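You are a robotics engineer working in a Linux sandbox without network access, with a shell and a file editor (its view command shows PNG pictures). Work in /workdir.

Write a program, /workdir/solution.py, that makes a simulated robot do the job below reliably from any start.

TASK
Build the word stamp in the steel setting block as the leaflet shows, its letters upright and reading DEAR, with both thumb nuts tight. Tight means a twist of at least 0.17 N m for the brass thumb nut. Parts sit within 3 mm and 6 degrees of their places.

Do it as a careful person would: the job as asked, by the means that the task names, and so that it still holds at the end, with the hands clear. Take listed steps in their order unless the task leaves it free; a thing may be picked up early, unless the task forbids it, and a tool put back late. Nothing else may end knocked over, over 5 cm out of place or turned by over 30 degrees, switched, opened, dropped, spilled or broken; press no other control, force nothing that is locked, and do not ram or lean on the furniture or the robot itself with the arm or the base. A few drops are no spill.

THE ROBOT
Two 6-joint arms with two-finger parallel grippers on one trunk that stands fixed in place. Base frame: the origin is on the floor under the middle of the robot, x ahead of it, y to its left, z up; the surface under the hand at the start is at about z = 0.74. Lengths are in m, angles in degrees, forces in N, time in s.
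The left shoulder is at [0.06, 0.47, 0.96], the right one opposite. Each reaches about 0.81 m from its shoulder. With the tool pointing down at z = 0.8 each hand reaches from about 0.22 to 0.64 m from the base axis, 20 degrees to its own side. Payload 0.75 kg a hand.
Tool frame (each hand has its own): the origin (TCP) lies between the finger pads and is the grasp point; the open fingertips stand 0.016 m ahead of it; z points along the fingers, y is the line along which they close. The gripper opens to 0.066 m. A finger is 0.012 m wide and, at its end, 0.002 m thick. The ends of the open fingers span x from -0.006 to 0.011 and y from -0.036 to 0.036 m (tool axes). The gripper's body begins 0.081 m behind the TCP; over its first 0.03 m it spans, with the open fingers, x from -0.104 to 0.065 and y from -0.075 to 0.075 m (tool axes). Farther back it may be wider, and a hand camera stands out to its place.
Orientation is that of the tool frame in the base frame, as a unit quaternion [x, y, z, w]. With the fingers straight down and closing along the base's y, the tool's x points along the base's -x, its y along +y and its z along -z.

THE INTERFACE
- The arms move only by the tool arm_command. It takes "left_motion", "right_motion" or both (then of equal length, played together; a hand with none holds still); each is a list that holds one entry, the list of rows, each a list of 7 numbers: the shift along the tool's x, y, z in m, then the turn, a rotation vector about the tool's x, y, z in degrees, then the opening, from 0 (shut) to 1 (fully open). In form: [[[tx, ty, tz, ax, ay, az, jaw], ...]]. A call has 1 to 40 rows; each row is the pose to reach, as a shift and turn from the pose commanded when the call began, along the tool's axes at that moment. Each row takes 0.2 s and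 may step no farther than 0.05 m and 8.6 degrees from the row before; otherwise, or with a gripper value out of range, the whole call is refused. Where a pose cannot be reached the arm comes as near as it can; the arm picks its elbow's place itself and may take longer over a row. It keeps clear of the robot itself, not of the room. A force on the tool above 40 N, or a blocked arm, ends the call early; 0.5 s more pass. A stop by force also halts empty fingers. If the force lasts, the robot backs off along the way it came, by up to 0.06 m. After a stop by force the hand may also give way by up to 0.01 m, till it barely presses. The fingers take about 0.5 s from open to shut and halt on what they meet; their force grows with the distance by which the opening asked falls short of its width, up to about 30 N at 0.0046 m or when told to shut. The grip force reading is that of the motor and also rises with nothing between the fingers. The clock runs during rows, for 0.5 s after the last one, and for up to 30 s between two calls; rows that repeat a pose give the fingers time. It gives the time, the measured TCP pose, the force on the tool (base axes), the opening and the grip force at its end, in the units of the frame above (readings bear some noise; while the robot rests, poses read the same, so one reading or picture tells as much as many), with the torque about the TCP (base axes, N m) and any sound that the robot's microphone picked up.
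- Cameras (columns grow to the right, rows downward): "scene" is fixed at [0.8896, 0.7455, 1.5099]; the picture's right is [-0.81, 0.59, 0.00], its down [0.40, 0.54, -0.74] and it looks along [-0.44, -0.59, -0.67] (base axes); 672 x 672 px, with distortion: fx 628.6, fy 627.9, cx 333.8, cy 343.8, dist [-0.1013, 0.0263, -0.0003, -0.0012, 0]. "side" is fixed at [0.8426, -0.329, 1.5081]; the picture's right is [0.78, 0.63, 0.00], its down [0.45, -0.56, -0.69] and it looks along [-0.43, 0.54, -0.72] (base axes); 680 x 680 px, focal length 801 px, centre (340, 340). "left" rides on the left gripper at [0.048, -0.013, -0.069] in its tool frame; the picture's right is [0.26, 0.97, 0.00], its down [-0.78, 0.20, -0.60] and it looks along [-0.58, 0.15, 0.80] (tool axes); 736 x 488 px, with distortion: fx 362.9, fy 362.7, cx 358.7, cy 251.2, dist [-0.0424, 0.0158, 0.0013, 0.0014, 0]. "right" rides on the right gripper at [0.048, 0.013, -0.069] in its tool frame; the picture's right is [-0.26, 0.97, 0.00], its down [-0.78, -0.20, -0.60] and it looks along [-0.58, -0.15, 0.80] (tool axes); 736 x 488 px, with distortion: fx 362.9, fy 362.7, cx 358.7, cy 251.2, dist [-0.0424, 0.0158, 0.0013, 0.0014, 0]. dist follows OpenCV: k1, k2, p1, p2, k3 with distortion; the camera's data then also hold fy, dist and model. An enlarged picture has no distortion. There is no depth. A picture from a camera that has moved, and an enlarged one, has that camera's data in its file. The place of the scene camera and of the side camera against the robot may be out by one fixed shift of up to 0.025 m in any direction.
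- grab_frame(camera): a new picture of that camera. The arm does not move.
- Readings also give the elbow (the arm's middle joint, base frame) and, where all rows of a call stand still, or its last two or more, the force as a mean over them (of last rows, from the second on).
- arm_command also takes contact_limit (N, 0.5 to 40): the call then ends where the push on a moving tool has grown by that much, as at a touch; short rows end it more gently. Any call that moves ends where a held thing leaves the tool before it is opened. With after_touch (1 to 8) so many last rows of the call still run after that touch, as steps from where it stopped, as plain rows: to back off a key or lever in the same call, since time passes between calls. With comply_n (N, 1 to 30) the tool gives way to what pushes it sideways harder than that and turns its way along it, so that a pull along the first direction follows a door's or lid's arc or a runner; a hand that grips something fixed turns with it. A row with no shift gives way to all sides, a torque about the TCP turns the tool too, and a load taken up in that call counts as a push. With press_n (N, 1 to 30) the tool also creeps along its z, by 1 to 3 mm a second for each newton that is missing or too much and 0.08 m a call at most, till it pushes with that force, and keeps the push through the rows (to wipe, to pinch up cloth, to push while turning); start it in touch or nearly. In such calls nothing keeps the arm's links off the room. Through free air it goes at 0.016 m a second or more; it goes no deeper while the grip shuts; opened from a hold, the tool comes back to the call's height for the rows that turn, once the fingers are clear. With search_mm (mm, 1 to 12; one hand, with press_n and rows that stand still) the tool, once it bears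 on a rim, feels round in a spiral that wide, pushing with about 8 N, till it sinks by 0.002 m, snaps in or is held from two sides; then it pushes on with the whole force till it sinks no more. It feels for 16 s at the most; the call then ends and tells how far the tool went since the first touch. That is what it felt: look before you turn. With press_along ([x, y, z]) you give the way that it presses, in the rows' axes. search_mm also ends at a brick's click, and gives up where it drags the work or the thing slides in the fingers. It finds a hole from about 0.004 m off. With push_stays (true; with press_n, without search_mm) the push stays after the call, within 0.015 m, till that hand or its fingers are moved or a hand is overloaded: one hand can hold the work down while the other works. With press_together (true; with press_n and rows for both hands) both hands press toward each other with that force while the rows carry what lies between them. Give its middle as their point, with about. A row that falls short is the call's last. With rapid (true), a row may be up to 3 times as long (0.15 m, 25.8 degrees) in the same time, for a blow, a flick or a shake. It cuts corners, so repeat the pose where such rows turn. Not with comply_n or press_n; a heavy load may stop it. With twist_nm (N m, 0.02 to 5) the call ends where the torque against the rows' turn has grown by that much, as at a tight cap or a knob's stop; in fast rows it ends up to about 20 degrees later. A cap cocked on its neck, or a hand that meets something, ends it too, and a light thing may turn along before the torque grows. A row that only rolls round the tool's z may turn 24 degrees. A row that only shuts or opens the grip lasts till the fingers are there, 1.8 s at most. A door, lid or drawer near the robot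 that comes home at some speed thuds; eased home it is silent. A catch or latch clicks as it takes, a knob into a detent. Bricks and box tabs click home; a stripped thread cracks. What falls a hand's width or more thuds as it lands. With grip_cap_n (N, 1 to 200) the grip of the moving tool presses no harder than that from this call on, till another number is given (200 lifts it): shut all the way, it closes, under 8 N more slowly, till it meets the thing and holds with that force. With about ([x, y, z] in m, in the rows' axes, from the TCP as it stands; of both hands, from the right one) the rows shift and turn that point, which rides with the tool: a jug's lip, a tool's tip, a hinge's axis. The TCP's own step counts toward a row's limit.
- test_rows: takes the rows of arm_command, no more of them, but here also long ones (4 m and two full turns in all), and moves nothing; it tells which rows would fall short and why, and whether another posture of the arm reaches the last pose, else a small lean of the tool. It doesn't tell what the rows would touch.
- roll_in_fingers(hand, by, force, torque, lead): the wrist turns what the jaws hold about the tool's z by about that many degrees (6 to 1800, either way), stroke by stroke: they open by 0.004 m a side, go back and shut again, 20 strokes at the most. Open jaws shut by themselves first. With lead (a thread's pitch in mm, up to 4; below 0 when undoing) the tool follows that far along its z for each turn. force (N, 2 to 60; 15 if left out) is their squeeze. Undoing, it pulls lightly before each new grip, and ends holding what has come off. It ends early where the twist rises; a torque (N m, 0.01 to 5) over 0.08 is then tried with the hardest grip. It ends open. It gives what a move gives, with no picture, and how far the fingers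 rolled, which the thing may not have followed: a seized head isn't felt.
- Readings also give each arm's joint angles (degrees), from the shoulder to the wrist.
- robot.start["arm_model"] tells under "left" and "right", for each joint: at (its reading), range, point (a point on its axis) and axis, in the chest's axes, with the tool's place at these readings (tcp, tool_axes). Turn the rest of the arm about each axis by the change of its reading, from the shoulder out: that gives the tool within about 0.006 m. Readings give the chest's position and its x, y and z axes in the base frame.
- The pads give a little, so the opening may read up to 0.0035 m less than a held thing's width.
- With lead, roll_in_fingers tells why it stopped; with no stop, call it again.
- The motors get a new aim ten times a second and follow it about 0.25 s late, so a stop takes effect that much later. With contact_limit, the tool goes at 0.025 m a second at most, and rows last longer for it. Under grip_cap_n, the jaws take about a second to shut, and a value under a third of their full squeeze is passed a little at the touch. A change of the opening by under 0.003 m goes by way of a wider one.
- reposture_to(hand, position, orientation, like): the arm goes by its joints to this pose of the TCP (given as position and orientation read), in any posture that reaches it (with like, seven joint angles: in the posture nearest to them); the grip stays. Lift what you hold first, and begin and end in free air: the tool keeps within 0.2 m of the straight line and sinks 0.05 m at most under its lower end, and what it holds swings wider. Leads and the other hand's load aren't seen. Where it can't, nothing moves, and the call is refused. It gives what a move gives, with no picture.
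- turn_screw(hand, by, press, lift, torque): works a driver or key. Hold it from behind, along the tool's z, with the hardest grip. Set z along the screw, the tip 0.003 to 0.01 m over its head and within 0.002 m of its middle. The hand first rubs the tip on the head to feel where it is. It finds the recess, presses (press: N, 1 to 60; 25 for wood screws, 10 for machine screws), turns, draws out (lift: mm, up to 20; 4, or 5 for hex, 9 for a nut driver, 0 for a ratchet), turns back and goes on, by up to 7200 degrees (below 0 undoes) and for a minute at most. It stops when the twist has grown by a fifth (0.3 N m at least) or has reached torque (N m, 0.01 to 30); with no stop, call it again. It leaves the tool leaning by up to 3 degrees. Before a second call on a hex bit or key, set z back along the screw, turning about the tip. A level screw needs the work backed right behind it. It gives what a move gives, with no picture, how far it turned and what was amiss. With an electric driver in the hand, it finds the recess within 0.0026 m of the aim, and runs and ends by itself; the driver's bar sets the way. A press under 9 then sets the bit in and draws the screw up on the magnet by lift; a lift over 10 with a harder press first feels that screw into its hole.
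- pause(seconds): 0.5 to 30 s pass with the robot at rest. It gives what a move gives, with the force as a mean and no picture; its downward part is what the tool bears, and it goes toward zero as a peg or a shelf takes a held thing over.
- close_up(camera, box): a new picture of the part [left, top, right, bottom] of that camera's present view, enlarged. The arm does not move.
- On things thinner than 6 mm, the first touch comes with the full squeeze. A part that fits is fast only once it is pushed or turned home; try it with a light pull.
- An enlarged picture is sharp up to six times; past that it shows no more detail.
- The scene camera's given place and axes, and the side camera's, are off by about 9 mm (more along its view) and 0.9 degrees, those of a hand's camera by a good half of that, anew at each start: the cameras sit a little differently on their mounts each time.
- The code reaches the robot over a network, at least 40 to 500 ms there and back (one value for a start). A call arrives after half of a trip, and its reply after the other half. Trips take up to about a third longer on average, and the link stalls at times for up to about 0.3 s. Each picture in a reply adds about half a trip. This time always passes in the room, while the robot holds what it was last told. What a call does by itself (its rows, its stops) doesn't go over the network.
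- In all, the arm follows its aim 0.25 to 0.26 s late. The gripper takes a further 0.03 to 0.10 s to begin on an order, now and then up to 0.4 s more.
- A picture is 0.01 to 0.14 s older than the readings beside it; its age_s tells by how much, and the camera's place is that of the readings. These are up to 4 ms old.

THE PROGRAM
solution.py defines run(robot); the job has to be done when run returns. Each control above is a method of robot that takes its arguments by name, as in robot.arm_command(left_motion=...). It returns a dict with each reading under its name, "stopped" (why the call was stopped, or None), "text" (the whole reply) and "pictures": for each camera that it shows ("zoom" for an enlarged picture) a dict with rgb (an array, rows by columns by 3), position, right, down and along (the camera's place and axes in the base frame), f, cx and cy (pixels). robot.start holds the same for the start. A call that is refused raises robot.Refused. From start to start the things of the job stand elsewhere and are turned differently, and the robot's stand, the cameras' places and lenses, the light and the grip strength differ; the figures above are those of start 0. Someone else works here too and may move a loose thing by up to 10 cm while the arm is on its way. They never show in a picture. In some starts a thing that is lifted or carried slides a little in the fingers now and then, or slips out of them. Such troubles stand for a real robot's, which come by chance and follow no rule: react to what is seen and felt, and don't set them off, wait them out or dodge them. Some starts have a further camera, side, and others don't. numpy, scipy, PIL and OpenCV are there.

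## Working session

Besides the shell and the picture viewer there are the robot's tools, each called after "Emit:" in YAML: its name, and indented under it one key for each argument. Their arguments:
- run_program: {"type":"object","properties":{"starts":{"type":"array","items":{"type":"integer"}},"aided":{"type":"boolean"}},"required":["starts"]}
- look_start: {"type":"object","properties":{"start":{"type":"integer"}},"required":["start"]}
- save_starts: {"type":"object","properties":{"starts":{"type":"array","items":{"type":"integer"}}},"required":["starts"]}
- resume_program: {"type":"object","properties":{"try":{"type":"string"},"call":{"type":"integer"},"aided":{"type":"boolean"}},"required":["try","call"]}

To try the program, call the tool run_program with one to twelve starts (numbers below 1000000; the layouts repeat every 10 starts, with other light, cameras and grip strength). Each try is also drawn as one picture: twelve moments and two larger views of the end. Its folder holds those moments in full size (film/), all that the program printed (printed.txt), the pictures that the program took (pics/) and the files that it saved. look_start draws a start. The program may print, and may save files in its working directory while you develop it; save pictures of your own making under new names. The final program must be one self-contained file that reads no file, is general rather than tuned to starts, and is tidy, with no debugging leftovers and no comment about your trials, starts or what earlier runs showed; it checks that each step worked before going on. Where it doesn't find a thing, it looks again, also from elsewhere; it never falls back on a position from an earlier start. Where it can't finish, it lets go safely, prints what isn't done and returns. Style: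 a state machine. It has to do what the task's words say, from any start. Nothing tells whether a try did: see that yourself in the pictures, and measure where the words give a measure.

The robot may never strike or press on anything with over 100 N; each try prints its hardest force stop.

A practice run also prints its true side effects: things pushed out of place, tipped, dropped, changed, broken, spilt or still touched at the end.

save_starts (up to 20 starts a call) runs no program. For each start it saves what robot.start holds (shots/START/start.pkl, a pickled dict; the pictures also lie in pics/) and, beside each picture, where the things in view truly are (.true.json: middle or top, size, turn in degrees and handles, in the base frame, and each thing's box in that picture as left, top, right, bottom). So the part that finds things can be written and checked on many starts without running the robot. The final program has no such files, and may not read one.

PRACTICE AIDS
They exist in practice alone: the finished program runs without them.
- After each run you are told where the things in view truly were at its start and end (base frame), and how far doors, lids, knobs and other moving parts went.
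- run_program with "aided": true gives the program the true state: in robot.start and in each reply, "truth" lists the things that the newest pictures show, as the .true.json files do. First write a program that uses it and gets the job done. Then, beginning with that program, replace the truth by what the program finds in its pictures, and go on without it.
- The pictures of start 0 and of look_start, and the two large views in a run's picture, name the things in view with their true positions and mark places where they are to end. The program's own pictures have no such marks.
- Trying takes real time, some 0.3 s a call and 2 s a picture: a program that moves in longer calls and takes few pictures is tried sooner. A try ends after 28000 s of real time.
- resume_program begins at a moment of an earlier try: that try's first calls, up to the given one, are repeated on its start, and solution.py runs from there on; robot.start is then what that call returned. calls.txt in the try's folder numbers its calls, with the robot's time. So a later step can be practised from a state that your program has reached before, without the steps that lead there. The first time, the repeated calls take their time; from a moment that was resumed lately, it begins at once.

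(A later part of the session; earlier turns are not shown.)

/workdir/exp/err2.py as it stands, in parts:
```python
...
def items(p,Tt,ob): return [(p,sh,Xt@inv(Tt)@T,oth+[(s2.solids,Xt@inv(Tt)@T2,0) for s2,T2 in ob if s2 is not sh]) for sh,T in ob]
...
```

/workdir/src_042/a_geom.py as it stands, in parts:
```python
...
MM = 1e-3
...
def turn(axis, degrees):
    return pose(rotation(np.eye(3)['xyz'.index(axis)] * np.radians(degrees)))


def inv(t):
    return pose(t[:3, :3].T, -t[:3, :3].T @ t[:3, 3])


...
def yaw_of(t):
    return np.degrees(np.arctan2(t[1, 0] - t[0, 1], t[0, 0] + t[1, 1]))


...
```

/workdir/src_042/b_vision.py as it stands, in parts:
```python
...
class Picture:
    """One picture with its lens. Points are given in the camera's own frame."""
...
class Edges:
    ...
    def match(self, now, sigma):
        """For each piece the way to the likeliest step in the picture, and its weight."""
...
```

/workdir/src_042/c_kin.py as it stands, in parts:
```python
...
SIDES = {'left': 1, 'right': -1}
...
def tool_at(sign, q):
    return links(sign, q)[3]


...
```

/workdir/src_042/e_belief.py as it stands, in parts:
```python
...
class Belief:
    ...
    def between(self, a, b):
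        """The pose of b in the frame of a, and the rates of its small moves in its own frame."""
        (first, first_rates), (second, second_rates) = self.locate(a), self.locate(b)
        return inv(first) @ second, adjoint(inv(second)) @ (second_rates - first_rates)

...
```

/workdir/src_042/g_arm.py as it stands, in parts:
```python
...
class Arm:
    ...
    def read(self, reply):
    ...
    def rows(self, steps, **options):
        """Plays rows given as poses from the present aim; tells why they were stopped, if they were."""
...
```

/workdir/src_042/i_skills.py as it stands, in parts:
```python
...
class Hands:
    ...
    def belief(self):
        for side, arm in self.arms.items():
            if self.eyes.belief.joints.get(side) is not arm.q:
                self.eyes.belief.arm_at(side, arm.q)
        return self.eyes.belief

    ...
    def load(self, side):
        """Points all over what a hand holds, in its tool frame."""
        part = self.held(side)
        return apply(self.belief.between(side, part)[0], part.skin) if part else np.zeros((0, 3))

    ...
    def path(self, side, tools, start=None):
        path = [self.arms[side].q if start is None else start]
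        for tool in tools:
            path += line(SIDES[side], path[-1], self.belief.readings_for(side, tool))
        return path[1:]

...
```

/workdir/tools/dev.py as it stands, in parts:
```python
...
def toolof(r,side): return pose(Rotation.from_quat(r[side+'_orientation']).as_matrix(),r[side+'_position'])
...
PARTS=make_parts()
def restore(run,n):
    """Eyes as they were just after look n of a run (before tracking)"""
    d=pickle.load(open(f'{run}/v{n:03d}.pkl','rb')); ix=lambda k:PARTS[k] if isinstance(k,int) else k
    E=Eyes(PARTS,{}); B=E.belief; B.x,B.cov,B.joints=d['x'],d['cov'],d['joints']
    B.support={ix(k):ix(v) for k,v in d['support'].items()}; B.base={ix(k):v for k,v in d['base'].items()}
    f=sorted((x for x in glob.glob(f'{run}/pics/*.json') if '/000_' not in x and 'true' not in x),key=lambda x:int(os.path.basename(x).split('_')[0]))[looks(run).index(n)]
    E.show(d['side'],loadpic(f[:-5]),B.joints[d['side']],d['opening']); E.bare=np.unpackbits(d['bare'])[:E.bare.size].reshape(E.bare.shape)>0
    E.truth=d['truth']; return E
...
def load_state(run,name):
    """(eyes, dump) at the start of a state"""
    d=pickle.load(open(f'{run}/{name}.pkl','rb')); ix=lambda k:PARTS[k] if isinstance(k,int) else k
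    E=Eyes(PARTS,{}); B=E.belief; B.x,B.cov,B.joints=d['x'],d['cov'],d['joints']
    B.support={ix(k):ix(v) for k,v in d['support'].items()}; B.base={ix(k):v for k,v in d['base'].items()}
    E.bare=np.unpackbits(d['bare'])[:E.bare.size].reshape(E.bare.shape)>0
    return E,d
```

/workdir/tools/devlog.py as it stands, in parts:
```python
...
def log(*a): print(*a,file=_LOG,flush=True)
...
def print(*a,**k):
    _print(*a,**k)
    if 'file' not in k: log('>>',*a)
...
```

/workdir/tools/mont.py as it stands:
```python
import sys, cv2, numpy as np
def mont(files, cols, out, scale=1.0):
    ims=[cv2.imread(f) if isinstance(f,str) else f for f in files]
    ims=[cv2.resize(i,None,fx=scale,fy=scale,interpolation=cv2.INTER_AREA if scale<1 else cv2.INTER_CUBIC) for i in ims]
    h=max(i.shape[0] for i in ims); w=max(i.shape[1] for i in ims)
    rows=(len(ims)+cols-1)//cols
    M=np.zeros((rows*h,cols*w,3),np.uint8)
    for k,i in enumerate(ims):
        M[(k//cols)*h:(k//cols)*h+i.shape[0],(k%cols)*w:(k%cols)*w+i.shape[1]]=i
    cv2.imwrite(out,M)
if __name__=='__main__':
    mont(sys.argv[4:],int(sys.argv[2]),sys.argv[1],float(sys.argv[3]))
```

```bash
cd /workdir; sed -n 1385,1500p runs/042_start142/log.txt | cut -c1-200
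```

```text
      roll* q5 -50 twist 0.070 T 0.069 Fz 5 h 1.63 lvl 1.9 astray [-3.7 -1.1  0.5] lag [-0.3  -0.77] 
   #582 t1441 l arm_ xyz [446.2  33.4 807.9] F [-2.8  3.3  4.1] w 23.2 g 32 
      roll* q5 -68 twist 0.036 T 0.031 Fz 4 h 1.58 lvl 1.9 astray [-4.1 -0.5  0.5] lag [-0.36 -0.66] 
   #583 t1443 l arm_ xyz [445.9  33.9 807.9] F [-0.1  0.1  7.7] w 23.2 g 32 
      roll* q5 -86 twist 0.078 T 0.080 Fz 8 h 1.52 lvl 1.9 astray [-4.3  0.1  0.6] lag [-0.33 -0.74] 
   #584 t1444 l arm_ xyz [445.6  34.5 807.7] F [0.2 0.5 6.4] w 23.2 g 32 
      roll* q5 -104 twist 0.014 T 0.058 Fz 6 h 1.48 lvl 1.9 astray [-4.2  0.9  0.4] lag [-0.45 -0.53] 
   #585 t1446 l arm_ xyz [445.3  35.1 807.8] F [-5.5  8.1  0.6] w 23.2 g 32 
      roll* q5 -121 twist 0.077 T 0.007 Fz 1 h 1.42 lvl 1.9 astray [-3.7  1.6  0.5] lag [-0.56 -0.31] 
   #586 t1448 l arm_ xyz [445.   35.8 807.7] F [ 7.  -6.4  7.5] w 23.2 g 32 
      roll* q5 -140 twist 0.052 T 0.052 Fz 8 h 1.38 lvl 1.9 astray [-2.7  2.1  0.4] lag [-0.47 -0.66] 
   #587 t1450 l arm_ xyz [444.9  36.5 807.9] F [ 1.4 -1.3  3.3] w 23.2 g 32 
      roll* q5 -157 twist 0.061 T 0.048 Fz 3 h 1.33 lvl 1.9 astray [-1.7  2.2  0.6] lag [-0.35 -0.71] 
   #588 t1451 l arm_ xyz [445.   36.6 807.8] F [ 1.5 -1.   4.7] w 23.2 g 32 
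      roll* q5 -163 twist 0.078 T 0.007 Fz 5 h 1.28 lvl 1.9 astray [-1.5  2.1  0.6] lag [-0.43 -0.57] 
   #589 t1453 l arm_ xyz [443.4  36.  807.7] F [-2.38  2.81  1.32] w 33.4 g 0 
   #590 t1458 l arm_ xyz [447.6  39.6 805. ] F [ 1.8 -0.7  1.6] w 33.4 g 0 
      roll q5 156 twist -0.041 T -0.040 Fz 2 h 1.26 lvl 1.3 astray [ 1.8  3.3 -2.5] lag [-0.86 -0.19] bias [ 0.2  -0.15  0.12  0.04 -0.1 ] 
  look v591 left
     sight frame NO 0.29,0.19/0.45 moved [-0.   -0.07 -0.01  0.02 -0.01  0.03]
     sight handle NO 0.21,0.18/0.35 moved [-0.09  0.42  0.57 -0.17 -0.04 -0.26]
     sight second nut NO 0.29,0.27/1.00 moved [-0.08  0.05 -0.41 -0.05 -0.06  0.  ]
   #592 t1463 l arm_ xyz [442.7  35.2 810.9] F [-6.1  6.5 -0.2] w 33.1 g 0 
      roll q5 157 twist -0.020 T 0.006 Fz -0 h 1.26 lvl 1.3 astray [-1.2 -2.7  3.2] lag [-0.8 -0.6] bias [ 0.08 -0.15 -0.01 -0.03 -0.08] 
  look v593 left
     sight frame NO 0.28,0.16/0.38 moved [-0.07 -0.09 -0.02  0.02 -0.04  0.07]
     sight handle NO 0.30,0.26/0.33 moved [ 0.12  0.09  0.18 -0.03  0.05 -0.01]
     sight second nut NO 0.26,0.24/0.84 moved [ 0.    0.16  1.09 -0.08 -0.04 -0.01]
   #594 t1468 l arm_ xyz [443.9  35.8 810.8] F [-5.   6.  -0.8] w 33.1 g 0 
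      roll q5 157 twist -0.009 T -0.015 Fz -1 h 1.26 lvl 1.3 astray [-1.  -1.2  3.4] lag [-0.75 -0.82] bias [ 0.02 -0.15 -0.19 -0.05  0.03] 
  look v595 left
     sight frame NO 0.28,0.16/0.40 moved [-0.07 -0.02 -0.02  0.01 -0.03  0.  ]
     sight handle NO 0.21,0.17/0.33 moved [ 0.16  0.05  0.06  0.03  0.06 -0.05]
     sight second nut NO 0.30,0.25/1.00 moved [-0.05  0.04  1.33 -0.09 -0.05 -0.  ]
   #596 t1473 l arm_ xyz [445.4  35.6 811.3] F [-4.8  4.9 -0.9] w 33.1 g 0 
      roll q5 157 twist -0.017 T -0.024 Fz -1 h 1.27 lvl 1.3 astray [-1.6  0.2  3.9] lag [-0.75 -0.75] bias [-0.   -0.15 -0.25 -0.09  0.18] 
   #597 t1476 l arm_ xyz [444.9  37.7 809.4] F [-7.1  7.6 -0.3] w 33.1 g 0 
      roll q5 157 twist -0.008 T -0.004 Fz -0 h 1.27 lvl 1.3 astray [0.7 0.2 1.9] lag [-0.66 -0.51] bias [ 0.   -0.15 -0.15 -0.05 -0.  ] 
  look v598 left
     sight frame NO 0.22,0.22/0.43 moved [-0.02  0.   -0.01  0.01 -0.01 -0.  ]
     sight handle NO 0.24,0.17/0.34 moved [ 0.18  0.13  0.21 -0.06  0.11  0.02]
     sight second nut NO 0.29,0.27/1.00 moved [-0.11  0.3  -0.2  -0.1  -0.03 -0.01]
   #599 t1480 l arm_ xyz [445.8  37.4 810.8] F [-5.1  5.3  0.5] w 33.1 g 0 
      roll q5 157 twist -0.010 T -0.002 Fz 0 h 1.28 lvl 1.3 astray [0.4 1.1 3.2] lag [-0.79 -0.74] bias [ 0.03 -0.15 -0.22  0.03  0.  ] 
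  look v600 left
     sight frame NO 0.29,0.11/0.44 moved [ 0.06 -0.08 -0.    0.02  0.01  0.06]
     sight handle NO 0.28,0.28/0.34 moved [ 0.17 -0.02  0.05 -0.05  0.05  0.02]
     sight second nut NO 0.26,0.17/1.00 moved [ 0.09 -0.31  0.6   0.15  0.    0.01]
!! TROUBLE the fingers do not come to rest round the second nut
>> screw: the fingers do not come to rest round the second nut
== RECOVER second nut at 600 cpu 204
   #601 t1484 l arm_ xyz [445.8  37.1 810.1] F [ 2.54 -3.2   0.08] w 45.6 g 0 
   #602 t1486 l arm_ xyz [445.3  36.9 856.1] F [ 0.39 -0.48 -2.67] w 45.6 g 0 
   #603 t1488 l arm_ xyz [446.4  36.2 861. ] F [ 6.09 -7.14 -0.85] w 66.1 g 0 
   #604 t1490 l repo xyz [446.2  36.3 859.5] F [-2.9  2.4 -1.1] w 66.1 g 0 
== SURVEY second nut at 604 cpu 204
   #605 t1496 l arm_ xyz [335.1  34.6 925.9] F [ 4.04 -6.57  0.2 ] w 66.1 g 0 
  look v606 left
     sight first nut NO 0.28,0.24/0.64 moved [-0.03 -0.04 -0.07  0.   -0.02 -0.  ]
== CHOOSE second nut at 606 cpu 206
      sits second nut True frame [-54.26  -0.79  41.02 -13.5    1.39  -0.  ]
  move second nut left hold [ 1.9   3.29 20.77 60.    1.07] -> frame [-54.    0.   37.6   0.    0.    0. ]
== SCREW second nut at 606 cpu 208
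   #607 t1509 l arm_ xyz [415.1  35.9 884. ] F [-4.8  5.7 -0.5] w 66.1 g 0 
   #608 t1514 l arm_ xyz [442.9  36.4 869.1] F [-6.07  7.04 -0.59] w 66.1 g 0 
  look v609 left
     sight handle NO 0.45,0.43/0.54 moved [-0.57 -0.58 -0.19 -0.05  0.03 -0.06]
     sight setting block ok 0.72,0.65/0.76 moved [-0.88 -0.63 -0.63  0.37  0.17  0.12]
      -> setting block on table [455.16  88.91   0.16   0.61  -0.2   84.08] chi 18
     sight frame NO 0.33,0.30/0.59 moved [-0.2  -0.17 -0.02  0.05 -0.02 -0.16]
     sight second nut NO 0.33,0.31/1.00 moved [-0.28  0.33 -0.05 -0.15 -0.38 -0.02]
   #610 t1518 l arm_ xyz [444.2  36.6 829.7] F [ 1.26 -1.03  1.49] w 37.1 g 0 
  look v611 left
     sight handle NO 0.39,0.33/0.46 moved [ 0.07 -0.44 -0.08 -0.   -0.02  0.09]
     sight setting block ok 0.80,0.75/0.67 moved [-0.16 -0.17  0.03 -0.15  0.2  -0.2 ]
      -> setting block on table [455.18  88.89   0.16   0.58  -0.2   84.06] chi 6
      surprise frame 95
     sight second nut NO 0.24,0.21/1.00 moved [-0.2   0.06 -0.17 -0.01 -0.2  -0.  ]
   #612 t1522 l arm_ xyz [446.2  35.2 825. ] F [ 2.53 -3.07  1.1 ] w 37.1 g 0 
      off left [ -3.05   0.28 -15.83] [ 0.48  0.7  -0.44]
      trim [ 0.61 -0.42 -0.5 ]
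   #613 t1524 l arm_ xyz [445.7  33.5 822.9] F [ 2.8 -3.4  0.5] w 37.1 g 0 
      off left [ -2.6    1.99 -13.8 ] [1.05 0.55 0.11]
      off left [ -2.6    1.99 -13.8 ] [1.05 0.55 0.11]
   #614 t1526 l arm_ xyz [444.9  34.6 821. ] F [ 3.98 -4.34  0.64] w 37.1 g 0 
      off left [ -1.79   0.9  -11.87] [0.77 0.4  0.11]
   #615 t1527 l arm_ xyz [444.6  34.9 821. ] F [-3.9   4.16  0.26] w 37.1 g 0 
      off left [ -1.48   0.61 -11.88] [0.74 0.29 0.11]
   #616 t1529 l arm_ xyz [444.7  34.7 820.6] F [ 1.65 -2.06  1.06] w 37.1 g 0 
      off left [ -1.59   0.81 -11.48] [0.74 0.29 0.11]
   #617 t1531 l arm_ xyz [443.6  35.3 819.1] F [-2.69  3.38  0.59] w 37.1 g 0 
      off left [-0.48  0.24 -9.98] [ 0.51 -0.13  0.11]
   #618 t1533 l arm_ xyz [443.9  34.6 818.4] F [ 2.31 -2.77  0.67] w 37.1 g 0 
      off left [-0.8   0.93 -9.29] [ 0.65 -0.05  0.11]
   #619 t1534 l arm_ xyz [443.7  34.8 816.4] F [ 2.05 -2.54  1.37] w 37.1 g 0 
      off left [-0.6   0.73 -7.29] [ 0.65 -0.04  0.09]
   #620 t1536 l arm_ xyz [443.2  34.6 816. ] F [-1.41  1.55  0.87] w 37.1 g 0 
      off left [-0.11  0.94 -6.91] [ 0.73 -0.18  0.09]
   #621 t1538 l arm_ xyz [442.6  36.  812.9] F [-4.8   5.55  0.77] w 37.1 g 0 
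      off left [ 0.51 -0.45 -3.78] [ 0.31 -0.42  0.2 ]
   #622 t1540 l arm_ xyz [442.6  36.  812.5] F [-0.89  0.74  1.4 ] w 37.1 g 0 
      off left [ 0.51 -0.45 -3.37] [ 0.31 -0.42  0.2 ]
   #623 t1542 l arm_ xyz [442.1  36.3 809.7] F [-2.38  3.01  1.07] w 37.1 g 0 
      off left [ 1.01 -0.74 -0.55] [ 0.03 -0.58  0.23]
      sector [ 156.4 -163.6]
   #624 t1544 l arm_ xyz [441.7  37.3 809.5] F [-4.88  5.77  1.19] w 32.9 g 0 
   #625 t1548 l arm_ xyz [446.4  35.8 809.3] F [ 2.  -1.7 -0.2] w 32.9 g 0 
      roll q5 156 twist -0.042 T -0.013 Fz -0 h 3.41 lvl 3.4 astray [-1.7  0.9 -0. ] lag [-0.79 -0.4 ] bias [ 0.07  0.34 -0.07  0.13  0.31] 
  look v626 left
      surprise frame 20
     sight second nut ok 0.89,0.88/1.00 moved [-0.04 -0.8  -2.2   0.55 -0.01  0.03]
      surprise second nut 38
      -> second nut on frame [-53.93  -0.31  38.4    0.34   0.06  -0.  ] chi 14
   #627 t1553 l arm_ xyz [444.9  37.3 811.9] F [ 3.1 -2.5  0.4] w 32.9 g 0 
      roll q5 156 twist -0.013 T 0.015 Fz 0 h 0.80 lvl 0.8 astray [-0.1 -0.3  4.8] lag [-0.96 -0.53] bias [ 0.09  0.34 -0.07  0.07  0.18] 
   #628 t1556 l arm_ xyz [444.5  37.8 806.1] F [ 3.5 -3.7 -0.2] w 32.9 g 0 
```

```bash
cd /workdir; cat tools/dev.py | head -90; grep -n "41[0-6]\b" runs/042_start139/calls.txt | head -12
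```

```text
import sys,json,pickle,glob,time,os
sys.path.insert(0,'/workdir/tools')
from mont import mont
for f in sorted(glob.glob('/workdir/src/[a-z]_*.py')): exec(compile(open(f).read(),f,'exec'))
np.set_printoptions(precision=2,suppress=True,linewidth=170)
def loadpic(base):
    d=json.load(open(base+'.json')); d['rgb']=cv2.imread(base+'.png')[:,:,::-1]; return Picture(d)
def loadpk(f):
    d=pickle.load(open(f,'rb')); return Picture(d['pic']),d['r']
def truepose(x,y,yaw,z=0.74): return shift(x,y,z)@turn('z',yaw)
def draw(pic,items,scale=1,others=(),img=None):
    im=cv2.resize(pic.rgb[:,:,::-1].astype(np.uint8),None,fx=scale,fy=scale,interpolation=cv2.INTER_CUBIC) if img is None else img
    im=np.ascontiguousarray(im)
    for shape,place in items:
        e=Edges(pic,shape,place,others,3,piece_px=7)
        if not e.count: continue
        g,w=e.match(np.zeros(e.count),1.0)
        for p,ww in zip(e.origin,w):
            cv2.circle(im,tuple(int(round(v*16)) for v in (p+.5)*scale-.5),16,(0,255,0) if ww>0.15 else (255,0,255),-1,cv2.LINE_AA,4)
    return im
def overlay(eyes,scale=1):
    B=eyes.belief; im=draw(eyes.picture,[(eyes.fingers,B.between(eyes.camera,eyes.side)[0])],scale)
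    for p in eyes.parts:
        if B.knows(p): im=draw(eyes.picture,[(p.look.shape,B.between(eyes.camera,p)[0])],scale,eyes.screens(B,[p]),im)
    return im
def P6(v): return pose_of(np.r_[np.array(v[:3])*MM,np.radians(v[3:6])])
def S6(T): return step_of(T)*[1e3,1e3,1e3,57.296,57.296,57.296]
def toolof(r,side): return pose(Rotation.from_quat(r[side+'_orientation']).as_matrix(),r[side+'_position'])
NAMES={'steel setting block':0,'letter frame':1,'red stamp handle':2,'letter block':3,'brass thumb nut':7,'stamp leaflet':9}
def layout(s):
    """true poses of the parts of a layout, in make_parts order"""
    best={}
    for st in (s%10,s%10+10):
        for f in sorted(glob.glob(f'/workdir/shots/{st}/pics/*.true.json')):
            T=json.load(open(f))['things']
            for n,i in NAMES.items():
                L=[truepose(*t['centre'][:2],t['yaw']) for t in T if t['name']==n]
                if len(L)>len(best.get(i,[])): best[i]=L
    return [t for i in sorted(best) for t in best[i]]
def errors(eyes,truth):
    out=[]
    for i,p in enumerate(eyes.parts):
        if not eyes.belief.knows(p): out.append('--'); continue
        if i>=len(truth): out.append('(%.3f,%.3f,%.0f)'%(*eyes.belief.place(p)[:2,3],yaw_of(eyes.belief.place(p)))); continue
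        T=eyes.belief.place(p); c=[truth[7],truth[8]] if i in(7,8) else [truth[i]]
        t=min(c,key=lambda t:np.linalg.norm((t-T)[:3,3])); d=(T-t)[:3,3]*1e3
        out.append('%.1f,%.1f,%.0f'%(d[0],d[1],wrap(yaw_of(T)-yaw_of(t),p.look.period)))
    return ' | '.join(out)
PARTS=make_parts()
def restore(run,n):
    """Eyes as they were just after look n of a run (before tracking)"""
    d=pickle.load(open(f'{run}/v{n:03d}.pkl','rb')); ix=lambda k:PARTS[k] if isinstance(k,int) else k
    E=Eyes(PARTS,{}); B=E.belief; B.x,B.cov,B.joints=d['x'],d['cov'],d['joints']
    B.support={ix(k):ix(v) for k,v in d['support'].items()}; B.base={ix(k):v for k,v in d['base'].items()}
    f=sorted((x for x in glob.glob(f'{run}/pics/*.json') if '/000_' not in x and 'true' not in x),key=lambda x:int(os.path.basename(x).split('_')[0]))[looks(run).index(n)]
    E.show(d['side'],loadpic(f[:-5]),B.joints[d['side']],d['opening']); E.bare=np.unpackbits(d['bare'])[:E.bare.size].reshape(E.bare.shape)>0
    E.truth=d['truth']; return E
def looks(run): return sorted(int(os.path.basename(f)[1:-4]) for f in glob.glob(run+'/v*.pkl'))
def load_state(run,name):
    """(eyes, dump) at the start of a state"""
    d=pickle.load(open(f'{run}/{name}.pkl','rb')); ix=lambda k:PARTS[k] if isinstance(k,int) else k
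    E=Eyes(PARTS,{}); B=E.belief; B.x,B.cov,B.joints=d['x'],d['cov'],d['joints']
    B.support={ix(k):ix(v) for k,v in d['support'].items()}; B.base={ix(k):v for k,v in d['base'].items()}
    E.bare=np.unpackbits(d['bare'])[:E.bare.size].reshape(E.bare.shape)>0
    return E,d
156:156 414.4 s arm_command
157:157 414.9 s grab_frame
410:410 1040.6 s arm_command
411:411 1045.7 s arm_command
412:412 1046.2 s grab_frame
413:413 1050.5 s arm_command
414:414 1051.0 s grab_frame
415:415 1055.4 s arm_command
416:416 1055.9 s grab_frame
562:562 1411.7 s arm_command
563:563 1412.2 s grab_frame
564:564 1415.3 s arm_command
```

```bash
cd /workdir; cat > exp/t_astray.py <<'E'
exec(open('/workdir/tools/dev.py').read())
run=sys.argv[1]
names=sorted(glob.glob(run+'/s*_SCREW.pkl'))
for n in map(int,sys.argv[2:]):
    nm=[x for x in names if int(os.path.basename(x)[1:4])<=n][-1]
    _,d=load_state(run,os.path.basename(nm)[:-4]); m=d['move']; part=PARTS[m[0]]; hold=part.holds[m[2]]
    E=restore(run,n)
    print(n,'q',E.belief.joints[m[1]],'astray',(E.belief.between(m[1],part)[0]-inv(hold.tool))[:3,3]/MM, tool_at(SIDES[m[1]],E.belief.joints[m[1]])[:3,3]*1e3)
E
python exp/t_astray.py runs/042_start139 412 414 416 418 420 422 439 441 443; grep -n "look v40[0-9]" -A3 runs/042_start139/log.txt | head -20; python exp/t_astray.py runs/042_start139 407 403
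```

```text
412 q [ 43.31  43.8   70.67  -1.18  64.23 156.58] astray [ 0.74 -3.67 -0.91] [447.   110.35 811.33]
414 q [ 43.32  43.8   70.68  -1.41  64.08 156.63] astray [ 0.13 -2.83 -1.14] [447.75 110.45 811.34]
416 q [ 43.33  43.78  70.68  -1.36  64.12 156.58] astray [-0.04 -2.99 -0.99] [447.5  110.34 811.45]
418 q [ 43.34  43.77  70.68  -1.4   64.23 156.53] astray [ 0.24 -3.08 -0.79] [447.3  110.59 811.64]
420 q [ 43.34  43.83  70.59  -1.32  63.97 156.33] astray [-1.07 -2.7  -0.92] [448.   109.58 811.5 ]
422 q [ 43.34  43.75  70.71  -1.52  64.35 157.01] astray [ 1.2  -2.97 -0.61] [447.19 111.26 811.65]
439 q [ 43.38  44.16  70.12  -1.17  65.4  166.18] astray [ 2.73 -3.96 -1.71] [445.16 111.17 810.61]
441 q [ 43.43  44.1   69.81  -1.31  65.21 166.2 ] astray [ 0.18 -3.03  0.47] [447.02 109.37 812.72]
443 q [ 43.43  44.07  69.75  -1.14  65.02 166.37] astray [-1.09 -3.54  0.96] [447.4  108.23 813.28]
961:  look v400 left
962-      surprise frame 28
963-     sight first nut ok 0.87,0.84/0.96 moved [ 0.   -0.36 -0.25  0.2  -0.08  0.02]
964-      -> first nut on frame [-54.13  -0.05  42.77   0.35  -0.67  -0.  ] chi 6
--
967:  look v402 left
968-      surprise frame 22
969-     sight first nut ok 0.89,0.87/1.00 moved [-0.01 -0.15 -0.15  0.13 -0.05  0.  ]
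970-      -> first nut on frame [-54.14  -0.05  42.75   0.37  -0.7   -0.  ] chi 2
--
978:  look v407 left
979-      surprise frame 24
980-      surprise handle 24
981-     sight first nut ok 0.93,0.92/1.00 moved [-0.13 -0.42 -0.33  0.3  -0.11  0.02]
407 q [ 43.39  43.77  70.4   -1.58  64.1  157.02] astray [-1.   -2.03 -0.18] [448.86 109.29 813.01]Traceback (most recent call last):
  File "/workdir/exp/t_astray.py", line 7, in <module>
    E=restore(run,n)
  File "<string>", line 52, in restore
FileNotFoundError: [Errno 2] No such file or directory: 'runs/042_start139/v403.pkl'
```

```bash
cd /workdir; cat > exp/t_mount.py <<'E'
exec(open('/workdir/tools/dev.py').read())
import re
for run in sys.argv[1:]:
    last={}; rows={'left':[],'right':[]}
    for l in open(run+'/log.txt'):
        m=re.match(r'\s+#(\d+) t\d+ (\w) \S+ xyz \[(.*?)\]',l)
        if m: last[m[2]]=np.array(m[3].split(),float)
        m=re.match(r'\s+look v(\d+) (\w+)',l)
        if m and m[2][0] in last:
            d=pickle.load(open(f'{run}/v{m[1]}.pkl','rb')); T=tool_at(SIDES[m[2]],d['joints'][m[2]])
            rows[m[2]].append(np.r_[int(m[1]),(T[:3,3]*1e3-last[m[2][0]])@T[:3,:3]])
    for s,r in rows.items():
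        if r: r=np.array(r); print(run,s,len(r),'median',np.median(r[:,1:],0),'sd',r[:,1:].std(0),'max',np.abs(r[:,1:]-np.median(r[:,1:],0)).max(0))
E
python exp/t_mount.py runs/042_start* runs/041_start12[2-7]
```

```text
runs/042_start134 left 83 median [ 1.26  0.25 -0.04] sd [0.96 1.39 0.18] max [2.07 2.38 0.53]
runs/042_start134 right 16 median [-0.14  0.22 -0.25] sd [0.17 0.15 0.19] max [0.33 0.32 0.47]
runs/042_start135 left 119 median [ 2.43 -1.17  0.09] sd [0.97 1.09 0.14] max [2.48 3.14 0.49]
runs/042_start135 right 3 median [-0.25 -0.14 -0.12] sd [0.2  0.18 0.1 ] max [0.35 0.38 0.17]
runs/042_start136 left 86 median [-1.91 -0.35  0.16] sd [0.98 0.82 0.18] max [2.36 2.31 0.58]
runs/042_start136 right 4 median [ 0.09  0.27 -0.14] sd [0.16 0.32 0.11] max [0.36 0.6  0.21]
runs/042_start137 left 60 median [-2.56 -0.5  -0.22] sd [1.09 0.98 0.17] max [2.97 2.18 0.43]
runs/042_start137 right 45 median [0.02 0.03 0.08] sd [0.16 0.19 0.16] max [0.54 0.48 0.4 ]
runs/042_start138 left 96 median [-2.18  0.29 -0.22] sd [0.72 0.94 0.19] max [2.28 2.51 0.86]
runs/042_start138 right 5 median [-0.01 -0.21 -0.14] sd [0.14 0.08 0.18] max [0.31 0.13 0.36]
runs/042_start139 left 123 median [ 0.13  2.49 -0.24] sd [0.96 0.95 0.22] max [2.67 2.82 1.14]
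runs/042_start139 right 6 median [-0.07 -0.33 -0.21] sd [0.05 0.1  0.05] max [0.1  0.17 0.13]
runs/042_start140 left 114 median [-0.55  1.28  0.05] sd [1.22 0.88 0.24] max [2.62 2.04 1.21]
runs/042_start140 right 10 median [-0.07 -0.14  0.28] sd [0.2  0.17 0.17] max [0.36 0.39 0.33]
runs/042_start141 left 104 median [-2.17  0.64  0.2 ] sd [0.83 1.37 0.24] max [2.16 2.48 1.6 ]
runs/042_start142 left 121 median [1.78 2.03 0.32] sd [1.19 0.73 0.28] max [3.32 1.98 1.03]
runs/042_start142 right 9 median [ 0.23 -0.15 -0.16] sd [0.11 0.09 0.1 ] max [0.27 0.25 0.24]
runs/042_start143 left 63 median [-0.15  0.34  0.14] sd [0.78 0.75 0.22] max [1.71 1.41 0.55]
runs/042_start143 right 26 median [-0.01  0.11  0.22] sd [0.22 0.15 0.17] max [0.71 0.33 0.32]
runs/042_start144 left 79 median [-0.23  0.66  0.03] sd [1.14 0.6  0.17] max [2.49 1.66 0.45]
runs/042_start144 right 11 median [ 0.03  0.02 -0.05] sd [0.22 0.08 0.16] max [0.39 0.17 0.29]
runs/042_start145 left 108 median [ 2.08 -0.54  0.  ] sd [0.8  0.87 0.15] max [2.28 2.58 0.48]
runs/042_start145 right 3 median [0.02 0.01 0.16] sd [0.08 0.21 0.03] max [0.13 0.42 0.06]
runs/041_start122 left 73 median [ 0.12 -0.73  0.5 ] sd [1.23 0.9  0.29] max [2.39 2.8  0.94]
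runs/041_start122 right 37 median [ 0.04  0.1  -0.07] sd [0.18 0.15 0.2 ] max [0.45 0.49 0.59]
runs/041_start123 left 85 median [ 1.58 -0.04 -0.22] sd [0.95 1.13 0.28] max [1.87 2.08 1.34]
runs/041_start123 right 26 median [-0.12 -0.13  0.  ] sd [0.22 0.17 0.17] max [0.51 0.33 0.49]
runs/041_start124 left 89 median [-0.22  1.77  0.22] sd [1.05 1.05 0.17] max [2.1  2.02 0.67]
runs/041_start124 right 14 median [ 0.24 -0.01 -0.14] sd [0.17 0.23 0.14] max [0.39 0.52 0.29]
runs/041_start125 left 125 median [ 1.16  1.82 -0.08] sd [1.04 0.83 0.25] max [2.97 2.18 0.95]
runs/041_start125 right 3 median [ 0.2   0.05 -0.08] sd [0.09 0.23 0.15] max [0.18 0.38 0.28]
runs/041_start126 left 124 median [ 1.38  2.47 -0.07] sd [1.26 0.85 0.29] max [3.5  2.53 1.32]
runs/041_start126 right 5 median [-0.2  -0.4  -0.23] sd [0.13 0.3  0.1 ] max [0.28 0.63 0.25]
runs/041_start127 left 53 median [-2.33  1.39 -0.15] sd [1.23 0.87 0.32] max [2.87 1.72 0.96]
runs/041_start127 right 38 median [0.11 0.04 0.12] sd [0.15 0.16 0.18] max [0.4  0.42 0.55]
```

```bash
cd /workdir; cat > exp/t_mount2.py <<'E'
exec(open('/workdir/tools/dev.py').read())
import re
for run in sys.argv[1:]:
    last={}; A=[];y=[]; N=[]
    for l in open(run+'/log.txt'):
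        m=re.match(r'\s+#(\d+) t\d+ (\w) \S+ xyz \[(.*?)\]',l)
        if m: last[m[2]]=np.array(m[3].split(),float)
        m=re.match(r'\s+look v(\d+) (left)',l)
        if m and m[2][0] in last:
            d=pickle.load(open(f'{run}/v{m[1]}.pkl','rb')); T=tool_at(SIDES[m[2]],d['joints'][m[2]])
            A.append(np.c_[T[:3,:3],np.eye(3)]); y.append(T[:3,3]*1e3-last[m[2][0]]); N.append((int(m[1]),*T[:3,3],yaw_of(T@turn('y',180))))
    a=np.vstack(A); b=np.concatenate(y); x=np.linalg.lstsq(np.vstack([a,.1*np.eye(6)]),np.r_[b,np.zeros(6)],rcond=None)[0]
    print(run,'tool',x[:3],'base',x[3:],'res',(b-a@x).reshape(-1,3).std(0))
    if '-v' in os.environ.get('V',''):
        for n,yy in zip(N,y): print(np.array(n),yy)
E
python exp/t_mount2.py runs/042_start*; V=-v python exp/t_mount2.py runs/042_start139 | head -70
```

```text
runs/042_start134 tool [ 1.83 -0.24 -0.16] base [ 1.7   0.31 -0.24] res [0.15 0.18 0.18]
runs/042_start135 tool [ 1.69 -0.11  0.44] base [ 1.56 -0.2   0.36] res [0.16 0.15 0.14]
runs/042_start136 tool [-1.14 -1.    0.59] base [-1.17  0.62  0.5 ] res [0.16 0.16 0.16]
runs/042_start137 tool [-1.24 -1.03  0.09] base [-1.26  0.95  0.28] res [0.15 0.16 0.17]
runs/042_start138 tool [-1.35 -0.5  -0.05] base [-1.22  0.6   0.18] res [0.17 0.19 0.16]
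runs/042_start139 tool [-0.66  1.37  0.04] base [-0.86 -1.38  0.26] res [0.19 0.18 0.18]
runs/042_start140 tool [0.29 1.69 0.2 ] base [ 0.35 -1.54  0.19] res [0.16 0.16 0.18]
runs/042_start141 tool [-1.7   0.12  0.55] base [-1.56 -0.39  0.43] res [0.17 0.17 0.23]
runs/042_start142 tool [0.35 1.82 0.7 ] base [ 0.17 -1.61  0.3 ] res [0.17 0.15 0.2 ]
runs/042_start143 tool [0.49 0.53 0.36] base [ 0.71 -0.86  0.24] res [0.15 0.17 0.15]
runs/042_start144 tool [0.59 1.17 0.55] base [ 0.68 -1.13  0.57] res [0.13 0.15 0.16]
runs/042_start145 tool [1.48 0.44 0.23] base [ 1.31 -0.08  0.24] res [0.18 0.17 0.15]
runs/042_start139 tool [-0.66  1.37  0.04] base [-0.86 -1.38  0.26] res [0.19 0.18 0.18]
[  6.     0.28   0.19   1.04 -14.7 ] [ 0.53 -0.08  0.72]
[  8.     0.28   0.04   1.02 -13.22] [ 0.17 -0.07  0.54]
[ 10.     0.29  -0.03   0.97 -11.53] [-0.19 -0.26  0.28]
[12.    0.37  0.1   1.   63.14] [-2.16  0.03  0.26]
[22.    0.33  0.01  0.95  2.54] [-0.02 -0.18  0.12]
[24.    0.36  0.09  0.83 92.91] [-2.26 -0.96 -0.12]
[26.    0.36  0.09  0.79 93.26] [-1.9  -0.68  0.19]
[36.    0.48  0.13  0.8  92.27] [-2.19 -0.73  0.26]
[39.    0.45  0.16  0.79 91.95] [-2.11 -0.42 -0.14]
[51.    0.45  0.16  0.78 92.44] [-2.19 -0.62  0.35]
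[55.    0.48  0.13  0.8  92.45] [-2.45 -1.02  0.45]
[58.    0.45  0.16  0.79 91.88] [-2.53 -0.77 -0.17]
[69.    0.45  0.16  0.78 91.97] [-1.85 -0.51  0.22]
[73.    0.48  0.13  0.8  92.43] [-2.01 -0.84  0.2 ]
[76.    0.45  0.16  0.79 92.  ] [-2.23 -0.78 -0.09]
[94.    0.46  0.16  0.83 92.47] [-2.12 -1.07  0.24]
[  97.      0.51    0.2     0.83 -134.66] [-0.24 -2.81  0.24]
[  99.      0.51    0.2     0.8  -135.16] [-0.25 -2.82  0.17]
[108.     0.46   0.19   0.83 -87.95] [ 0.71 -1.7   0.23]
[111.     0.46   0.19   0.81 -87.9 ] [ 0.52 -1.81  0.13]
[133.     0.45   0.19   0.83 -86.78] [ 0.11 -1.5   0.23]
[136.     0.37   0.32   0.83  64.31] [-1.77 -0.41  0.73]
[138.     0.37   0.32   0.79  63.48] [-2.07 -0.17  0.45]
[145.     0.31  -0.01   0.82 -29.34] [ 0.39 -0.57  0.67]
[157.     0.33  -0.01   0.84  58.83] [-1.47 -0.15  0.38]
[159.     0.33  -0.01   0.8   60.45] [-1.79 -0.16 -0.12]
[167.     0.45   0.17   0.83 -87.52] [ 0.52 -2.01  0.29]
[170.     0.45   0.17   0.81 -87.74] [ 0.36 -1.84  0.14]
[192.     0.45   0.17   0.83 -87.51] [ 0.93 -2.29  0.28]
[ 194.      0.41    0.01    0.84 -166.38] [-1.23 -2.89  0.27]
[ 196.      0.41    0.01    0.8  -166.77] [-1.2  -2.8   0.26]
[202.     0.46   0.18   0.83 -87.96] [ 0.83 -2.13  0.22]
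[205.     0.45   0.14   0.81 -86.76] [ 0.32 -2.1   0.25]
[227.     0.45   0.15   0.84 -86.25] [ 0.77 -1.92  0.29]
[ 229.      0.49    0.28    0.83 -149.31] [-0.75 -2.87  0.12]
[ 231.      0.49    0.28    0.8  -149.8 ] [-1.06 -3.26  0.2 ]
[241.     0.45   0.13   0.83  92.68] [-2.53 -0.92  0.17]
[244.     0.45   0.13   0.81  92.65] [-2.29 -0.66  0.03]
[261.     0.46   0.13   0.84  92.85] [-2.26 -0.71  0.06]
[263.     0.3    0.19   0.82  84.77] [-2.22 -0.69  0.08]
[265.     0.3    0.19   0.78  84.  ] [-2.19 -0.36  0.04]
[273.     0.5    0.14   0.85  92.6 ] [-2.02 -0.8   0.09]
[276.     0.45   0.14   0.83  92.02] [-2.28 -0.9  -0.22]
[301.     0.45   0.14   0.85  93.14] [-2.32 -1.11 -0.08]
[327.     0.32  -0.01   0.82  62.39] [-1.8   0.01  0.46]
[333.     0.21  -0.01   0.93   2.54] [-0.2  -0.09  0.1 ]
[ 335.      0.32   -0.02    0.82 -117.48] [ 0.25 -2.58  0.3 ]
[ 337.      0.32   -0.02    0.79 -117.59] [-0.14 -2.56  0.34]
[ 342.      0.4     0.13    0.85 -117.62] [-0.02 -2.39  0.43]
[ 345.      0.45    0.1     0.84 -117.37] [-0.15 -2.28 -0.03]
[364.     0.45   0.11   0.87 163.58] [-1.68 -2.74  0.33]
[366.     0.45   0.11   0.87 152.69] [-2.07 -2.34  0.29]
[368.     0.45   0.11   0.84 152.43] [-2.38 -2.16  0.01]
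[375.     0.45   0.11   0.82 112.08] [-2.25 -1.2   0.17]
[377.     0.45   0.11   0.82 112.14] [-2.43 -1.56  0.33]
[379.     0.45   0.11   0.82 112.34] [-2.48 -1.59  0.17]
[384.     0.45   0.11   0.82 112.37] [-2.29 -1.4   0.34]
[386.     0.45   0.11   0.82 112.44] [-2.35 -1.24  0.03]
[388.     0.45   0.11   0.82 112.74] [-2.07 -1.12  0.01]
[393.     0.45   0.11   0.81 112.83] [-2.26 -1.38  0.02]
[395.     0.45   0.11   0.81 112.9 ] [-2.14 -1.58  0.01]
[400.     0.45   0.11   0.81 112.66] [-2.44 -1.35  0.28]
[402.     0.45   0.11   0.81 112.83] [-2.6  -1.56 -0.07]
[407.     0.45   0.11   0.81 112.97] [-2.34 -1.41  0.41]
[412.     0.45   0.11   0.81 112.77] [-2.3  -1.35  0.43]
[414.     0.45   0.11   0.81 112.7 ] [-2.15 -1.05  0.44]
[416.     0.45   0.11   0.81 112.67] [-2.2  -1.06  0.45]
[418.     0.45   0.11   0.81 112.6 ] [-2.2  -1.01  0.44]
[420.     0.45   0.11   0.81 112.43] [-2.1  -1.32  0.1 ]
```

```bash
cd /workdir; cat src/c_kin.py; cat > exp/t_mount3.py <<'E'
exec(open('/workdir/tools/dev.py').read())
for s in range(20):
    r=pickle.load(open(f'/workdir/shots/{s}/start.pkl','rb')); out=[]
    for side in SIDES:
        q=np.delete(np.array(r[side+'_joint angles'],float),2); T=toolof(r,side)
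        out+=[(tool_at(SIDES[side],q)-T)[:3,3]*1e3,(inv(T)@Picture(r['pictures'][side]).given)[:3,3]*1e3, np.array(r['arm_model'][side]['tcp'])*1e3+np.array(r['chest position'])*1e3-T[:3,3]*1e3]
    print(s,*out)
print(r['left_position'],r['left_orientation'],r['pictures']['left']['position'],r['pictures']['left']['right'])
E
python exp/t_mount3.py
```

```text
# ---------------------------------------------------------------- kinematics

SIDES = {'left': 1, 'right': -1}
UPPER_ARM, FOREARM, HAND = (0.05967, 0.3), 0.3, 0.1997
STRETCH = np.hypot(*UPPER_ARM) + FOREARM
LIMITS = np.array([(-175, 175), (-104, 70), (2, 178), (-175, 175), (-105, 126), (-175, 175)], float)


def shoulder_of(sign):
    return np.array([0.06, 0.47 * sign, 0.96])


def links(sign, q):
    """The frames of shoulder, elbow, wrist and tool at joint angles q."""
    shoulder = pose(None, shoulder_of(sign)) @ turn('z', -sign * q[0]) @ turn('y', q[1])
    elbow = shoulder @ shift(UPPER_ARM[0], 0, UPPER_ARM[1]) @ turn('y', q[2] - 90)
    wrist = elbow @ shift(FOREARM) @ turn('x', -sign * q[3]) @ turn('y', q[4])
    return shoulder, elbow, wrist, wrist @ shift(HAND) @ turn('x', -sign * q[5]) @ turn('y', 90)


def tool_at(sign, q):
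    return links(sign, q)[3]


def joints_for(sign, tool):
    """The joint angles for a tool pose with the elbow up; a wrist out of reach is drawn in."""
    to_wrist = tool[:3, 3] - HAND * tool[:3, 2] - shoulder_of(sign)
    upper, bend = np.hypot(*UPPER_ARM), np.arctan2(*UPPER_ARM)
    far = min(np.linalg.norm(to_wrist), STRETCH)
    at_shoulder = np.arccos(np.clip((upper ** 2 + far ** 2 - FOREARM ** 2) / (2 * upper * far), -1, 1))
    at_elbow = np.arccos(np.clip((far ** 2 - upper ** 2 - FOREARM ** 2) / (2 * upper * FOREARM), -1, 1))
    q = np.degrees([-sign * np.arctan2(to_wrist[1], to_wrist[0]),
                    np.arctan2(np.hypot(*to_wrist[:2]), to_wrist[2]) - at_shoulder - bend, at_elbow + bend])
    m = inv(turn('z', -sign * q[0]) @ turn('y', q[1] + q[2] - 90)) @ tool @ turn('y', -90)
    return np.r_[q, np.degrees([-sign * np.arctan2(m[1, 0], -m[2, 0]), np.arccos(np.clip(m[0, 0], -1, 1)),
                                -sign * np.arctan2(m[0, 1], m[0, 2])])]


def jacobian(sign, q):
    """The tool's shift (m) and turn (rad), in base axes, for one radian of each joint."""
    shoulder, elbow, wrist, tool = links(sign, q)
    axes = np.array([-sign * UP, shoulder[:3, 1], elbow[:3, 1],
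                     -sign * elbow[:3, 0], wrist[:3, 1], -sign * wrist[:3, 0]])
    points = np.array([f[:3, 3] for f in (shoulder, shoulder, elbow, elbow, wrist, wrist)])
    return np.vstack([np.cross(axes, tool[:3, 3] - points).T, axes.T])


def hanging(at, yaw):
    """The tool pointing down at this place; at yaw 0 its camera looks along the base's x."""
    return pose(None, at) @ turn('z', yaw) @ turn('y', 180)
0 [ 0.16 -0.4   0.42] [ 46.54 -12.64 -69.85] [-0.1 -0.2  0. ] [-0.29 -0.11  0.14] [ 48.02  12.71 -69.51] [-0.3 -0.3  0. ]
1 [ 0.2  -0.09  0.07] [ 48.54 -11.48 -69.69] [-0.  -0.3 -0. ] [-0.24 -0.14  0.31] [ 47.45  12.7  -69.4 ] [ 0.1 -0.3  0.2]
2 [-0.05 -0.04  0.09] [ 47.58 -14.33 -69.65] [-0.2 -0.1  0. ] [-0.51  0.11 -0.16] [ 48.    12.82 -69.  ] [-0.2 -0.1 -0.2]
3 [0.1  0.33 0.02] [ 49.18 -13.64 -69.73] [0.1 0.2 0.1] [ 0.08  0.01 -0.25] [ 47.83  12.52 -69.3 ] [-0.1  0.1  0. ]
4 [0.19 0.06 0.27] [ 46.29 -13.16 -69.69] [0.1 0.  0.3] [ 0.37 -0.17 -0.54] [ 47.46  12.86 -69.17] [ 0.  -0.2  0.1]
5 [ 0.01 -0.45  0.31] [ 48.31 -11.4  -69.44] [ 0.2 -0.3 -0.2] [-0.02 -0.23 -0.51] [ 47.88  12.47 -69.53] [ 0.  -0.5 -0.2]
6 [ 0.13 -0.1   0.46] [ 48.05 -11.06 -69.46] [ 0.1  0.  -0.1] [-0.45  0.21 -0.19] [ 47.77  12.5  -69.34] [-0.1 -0.1 -0.1]
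7 [ 0.14 -0.38  0.32] [ 46.87 -14.34 -69.55] [0.  0.1 0.1] [0.07 0.14 0.41] [ 47.64  12.75 -69.38] [0.1 0.1 0.2]
8 [ 0.04 -0.23  0.48] [ 48.27 -13.48 -69.7 ] [-0.2 -0.1 -0. ] [0.01 0.33 0.19] [ 47.46  12.68 -69.23] [-0.1  0.   0. ]
9 [0.22 0.25 0.28] [ 48.35 -13.94 -69.64] [0.2 0.1 0.3] [-0.21  0.2  -0.09] [ 47.7   12.62 -69.4 ] [0.2 0.2 0.1]
10 [ 0.22 -0.12  0.19] [ 48.14 -14.28 -69.81] [ 0.  -0.4  0.2] [ 0.05 -0.16 -0.55] [ 47.65  12.85 -69.19] [ 0.  -0.2  0.1]
11 [-0.14 -0.53  0.11] [ 47.55 -11.64 -69.54] [0.1 0.  0. ] [ 0.52 -0.39 -0.24] [ 47.54  12.61 -69.3 ] [ 0.2 -0.1  0. ]
12 [-0.25 -0.46  0.16] [ 47.14 -13.99 -69.67] [-0.2 -0.1 -0.1] [-0.09  0.35  0.44] [ 47.54  12.85 -69.49] [-0.  0.  0.]
13 [ 0.23 -0.15 -0.04] [ 49.04 -13.36 -69.78] [-0.1 -0.2  0.1] [-0.03 -0.36 -0.06] [ 47.48  12.71 -69.3 ] [ 0.  -0.2  0. ]
14 [0.   0.04 0.13] [ 47.59 -14.06 -69.59] [ 0.1 -0.1  0.1] [-0.66  0.11  0.23] [ 47.64  12.71 -69.4 ] [ 0.1 -0.1  0. ]
15 [ 0.43 -0.23 -0.12] [ 41.11 -10.45 -62.6 ] [ 0.2 -0.1  0.1] [-0.   -0.21 -0.14] [ 47.82  12.38 -69.23] [ 0.  -0.3 -0.1]
16 [ 0.03 -0.22 -0.03] [ 46.43 -11.7  -69.55] [ 0.3 -0.   0. ] [-0.17  0.04 -0.34] [ 47.78  12.75 -69.28] [0.1 0.  0.1]
17 [ 0.07 -0.24  0.3 ] [ 46.98 -10.99 -70.05] [ 0.  -0.   0.1] [0.14 0.03 0.53] [ 47.78  12.85 -69.28] [0.1 0.2 0.1]
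18 [-0.17  0.13 -0.33] [ 49.23 -13.28 -69.69] [ 0.  -0.1 -0.1] [-0.34  0.05 -0.17] [ 47.54  12.71 -69.3 ] [-0.1 -0.1 -0.2]
19 [ 0.33 -0.04 -0.04] [ 48.44 -11.78 -68.4 ] [ 0.  -0.3  0. ] [-0.12 -0.16  0.14] [ 47.62  12.41 -69.31] [ 0.  -0.4  0.1]
[0.3433, 0.3374, 1.015] [0.001, 1.0, 0.003, -0.007] [0.3  0.33 1.08] [-0.26  0.97  0.01]
```

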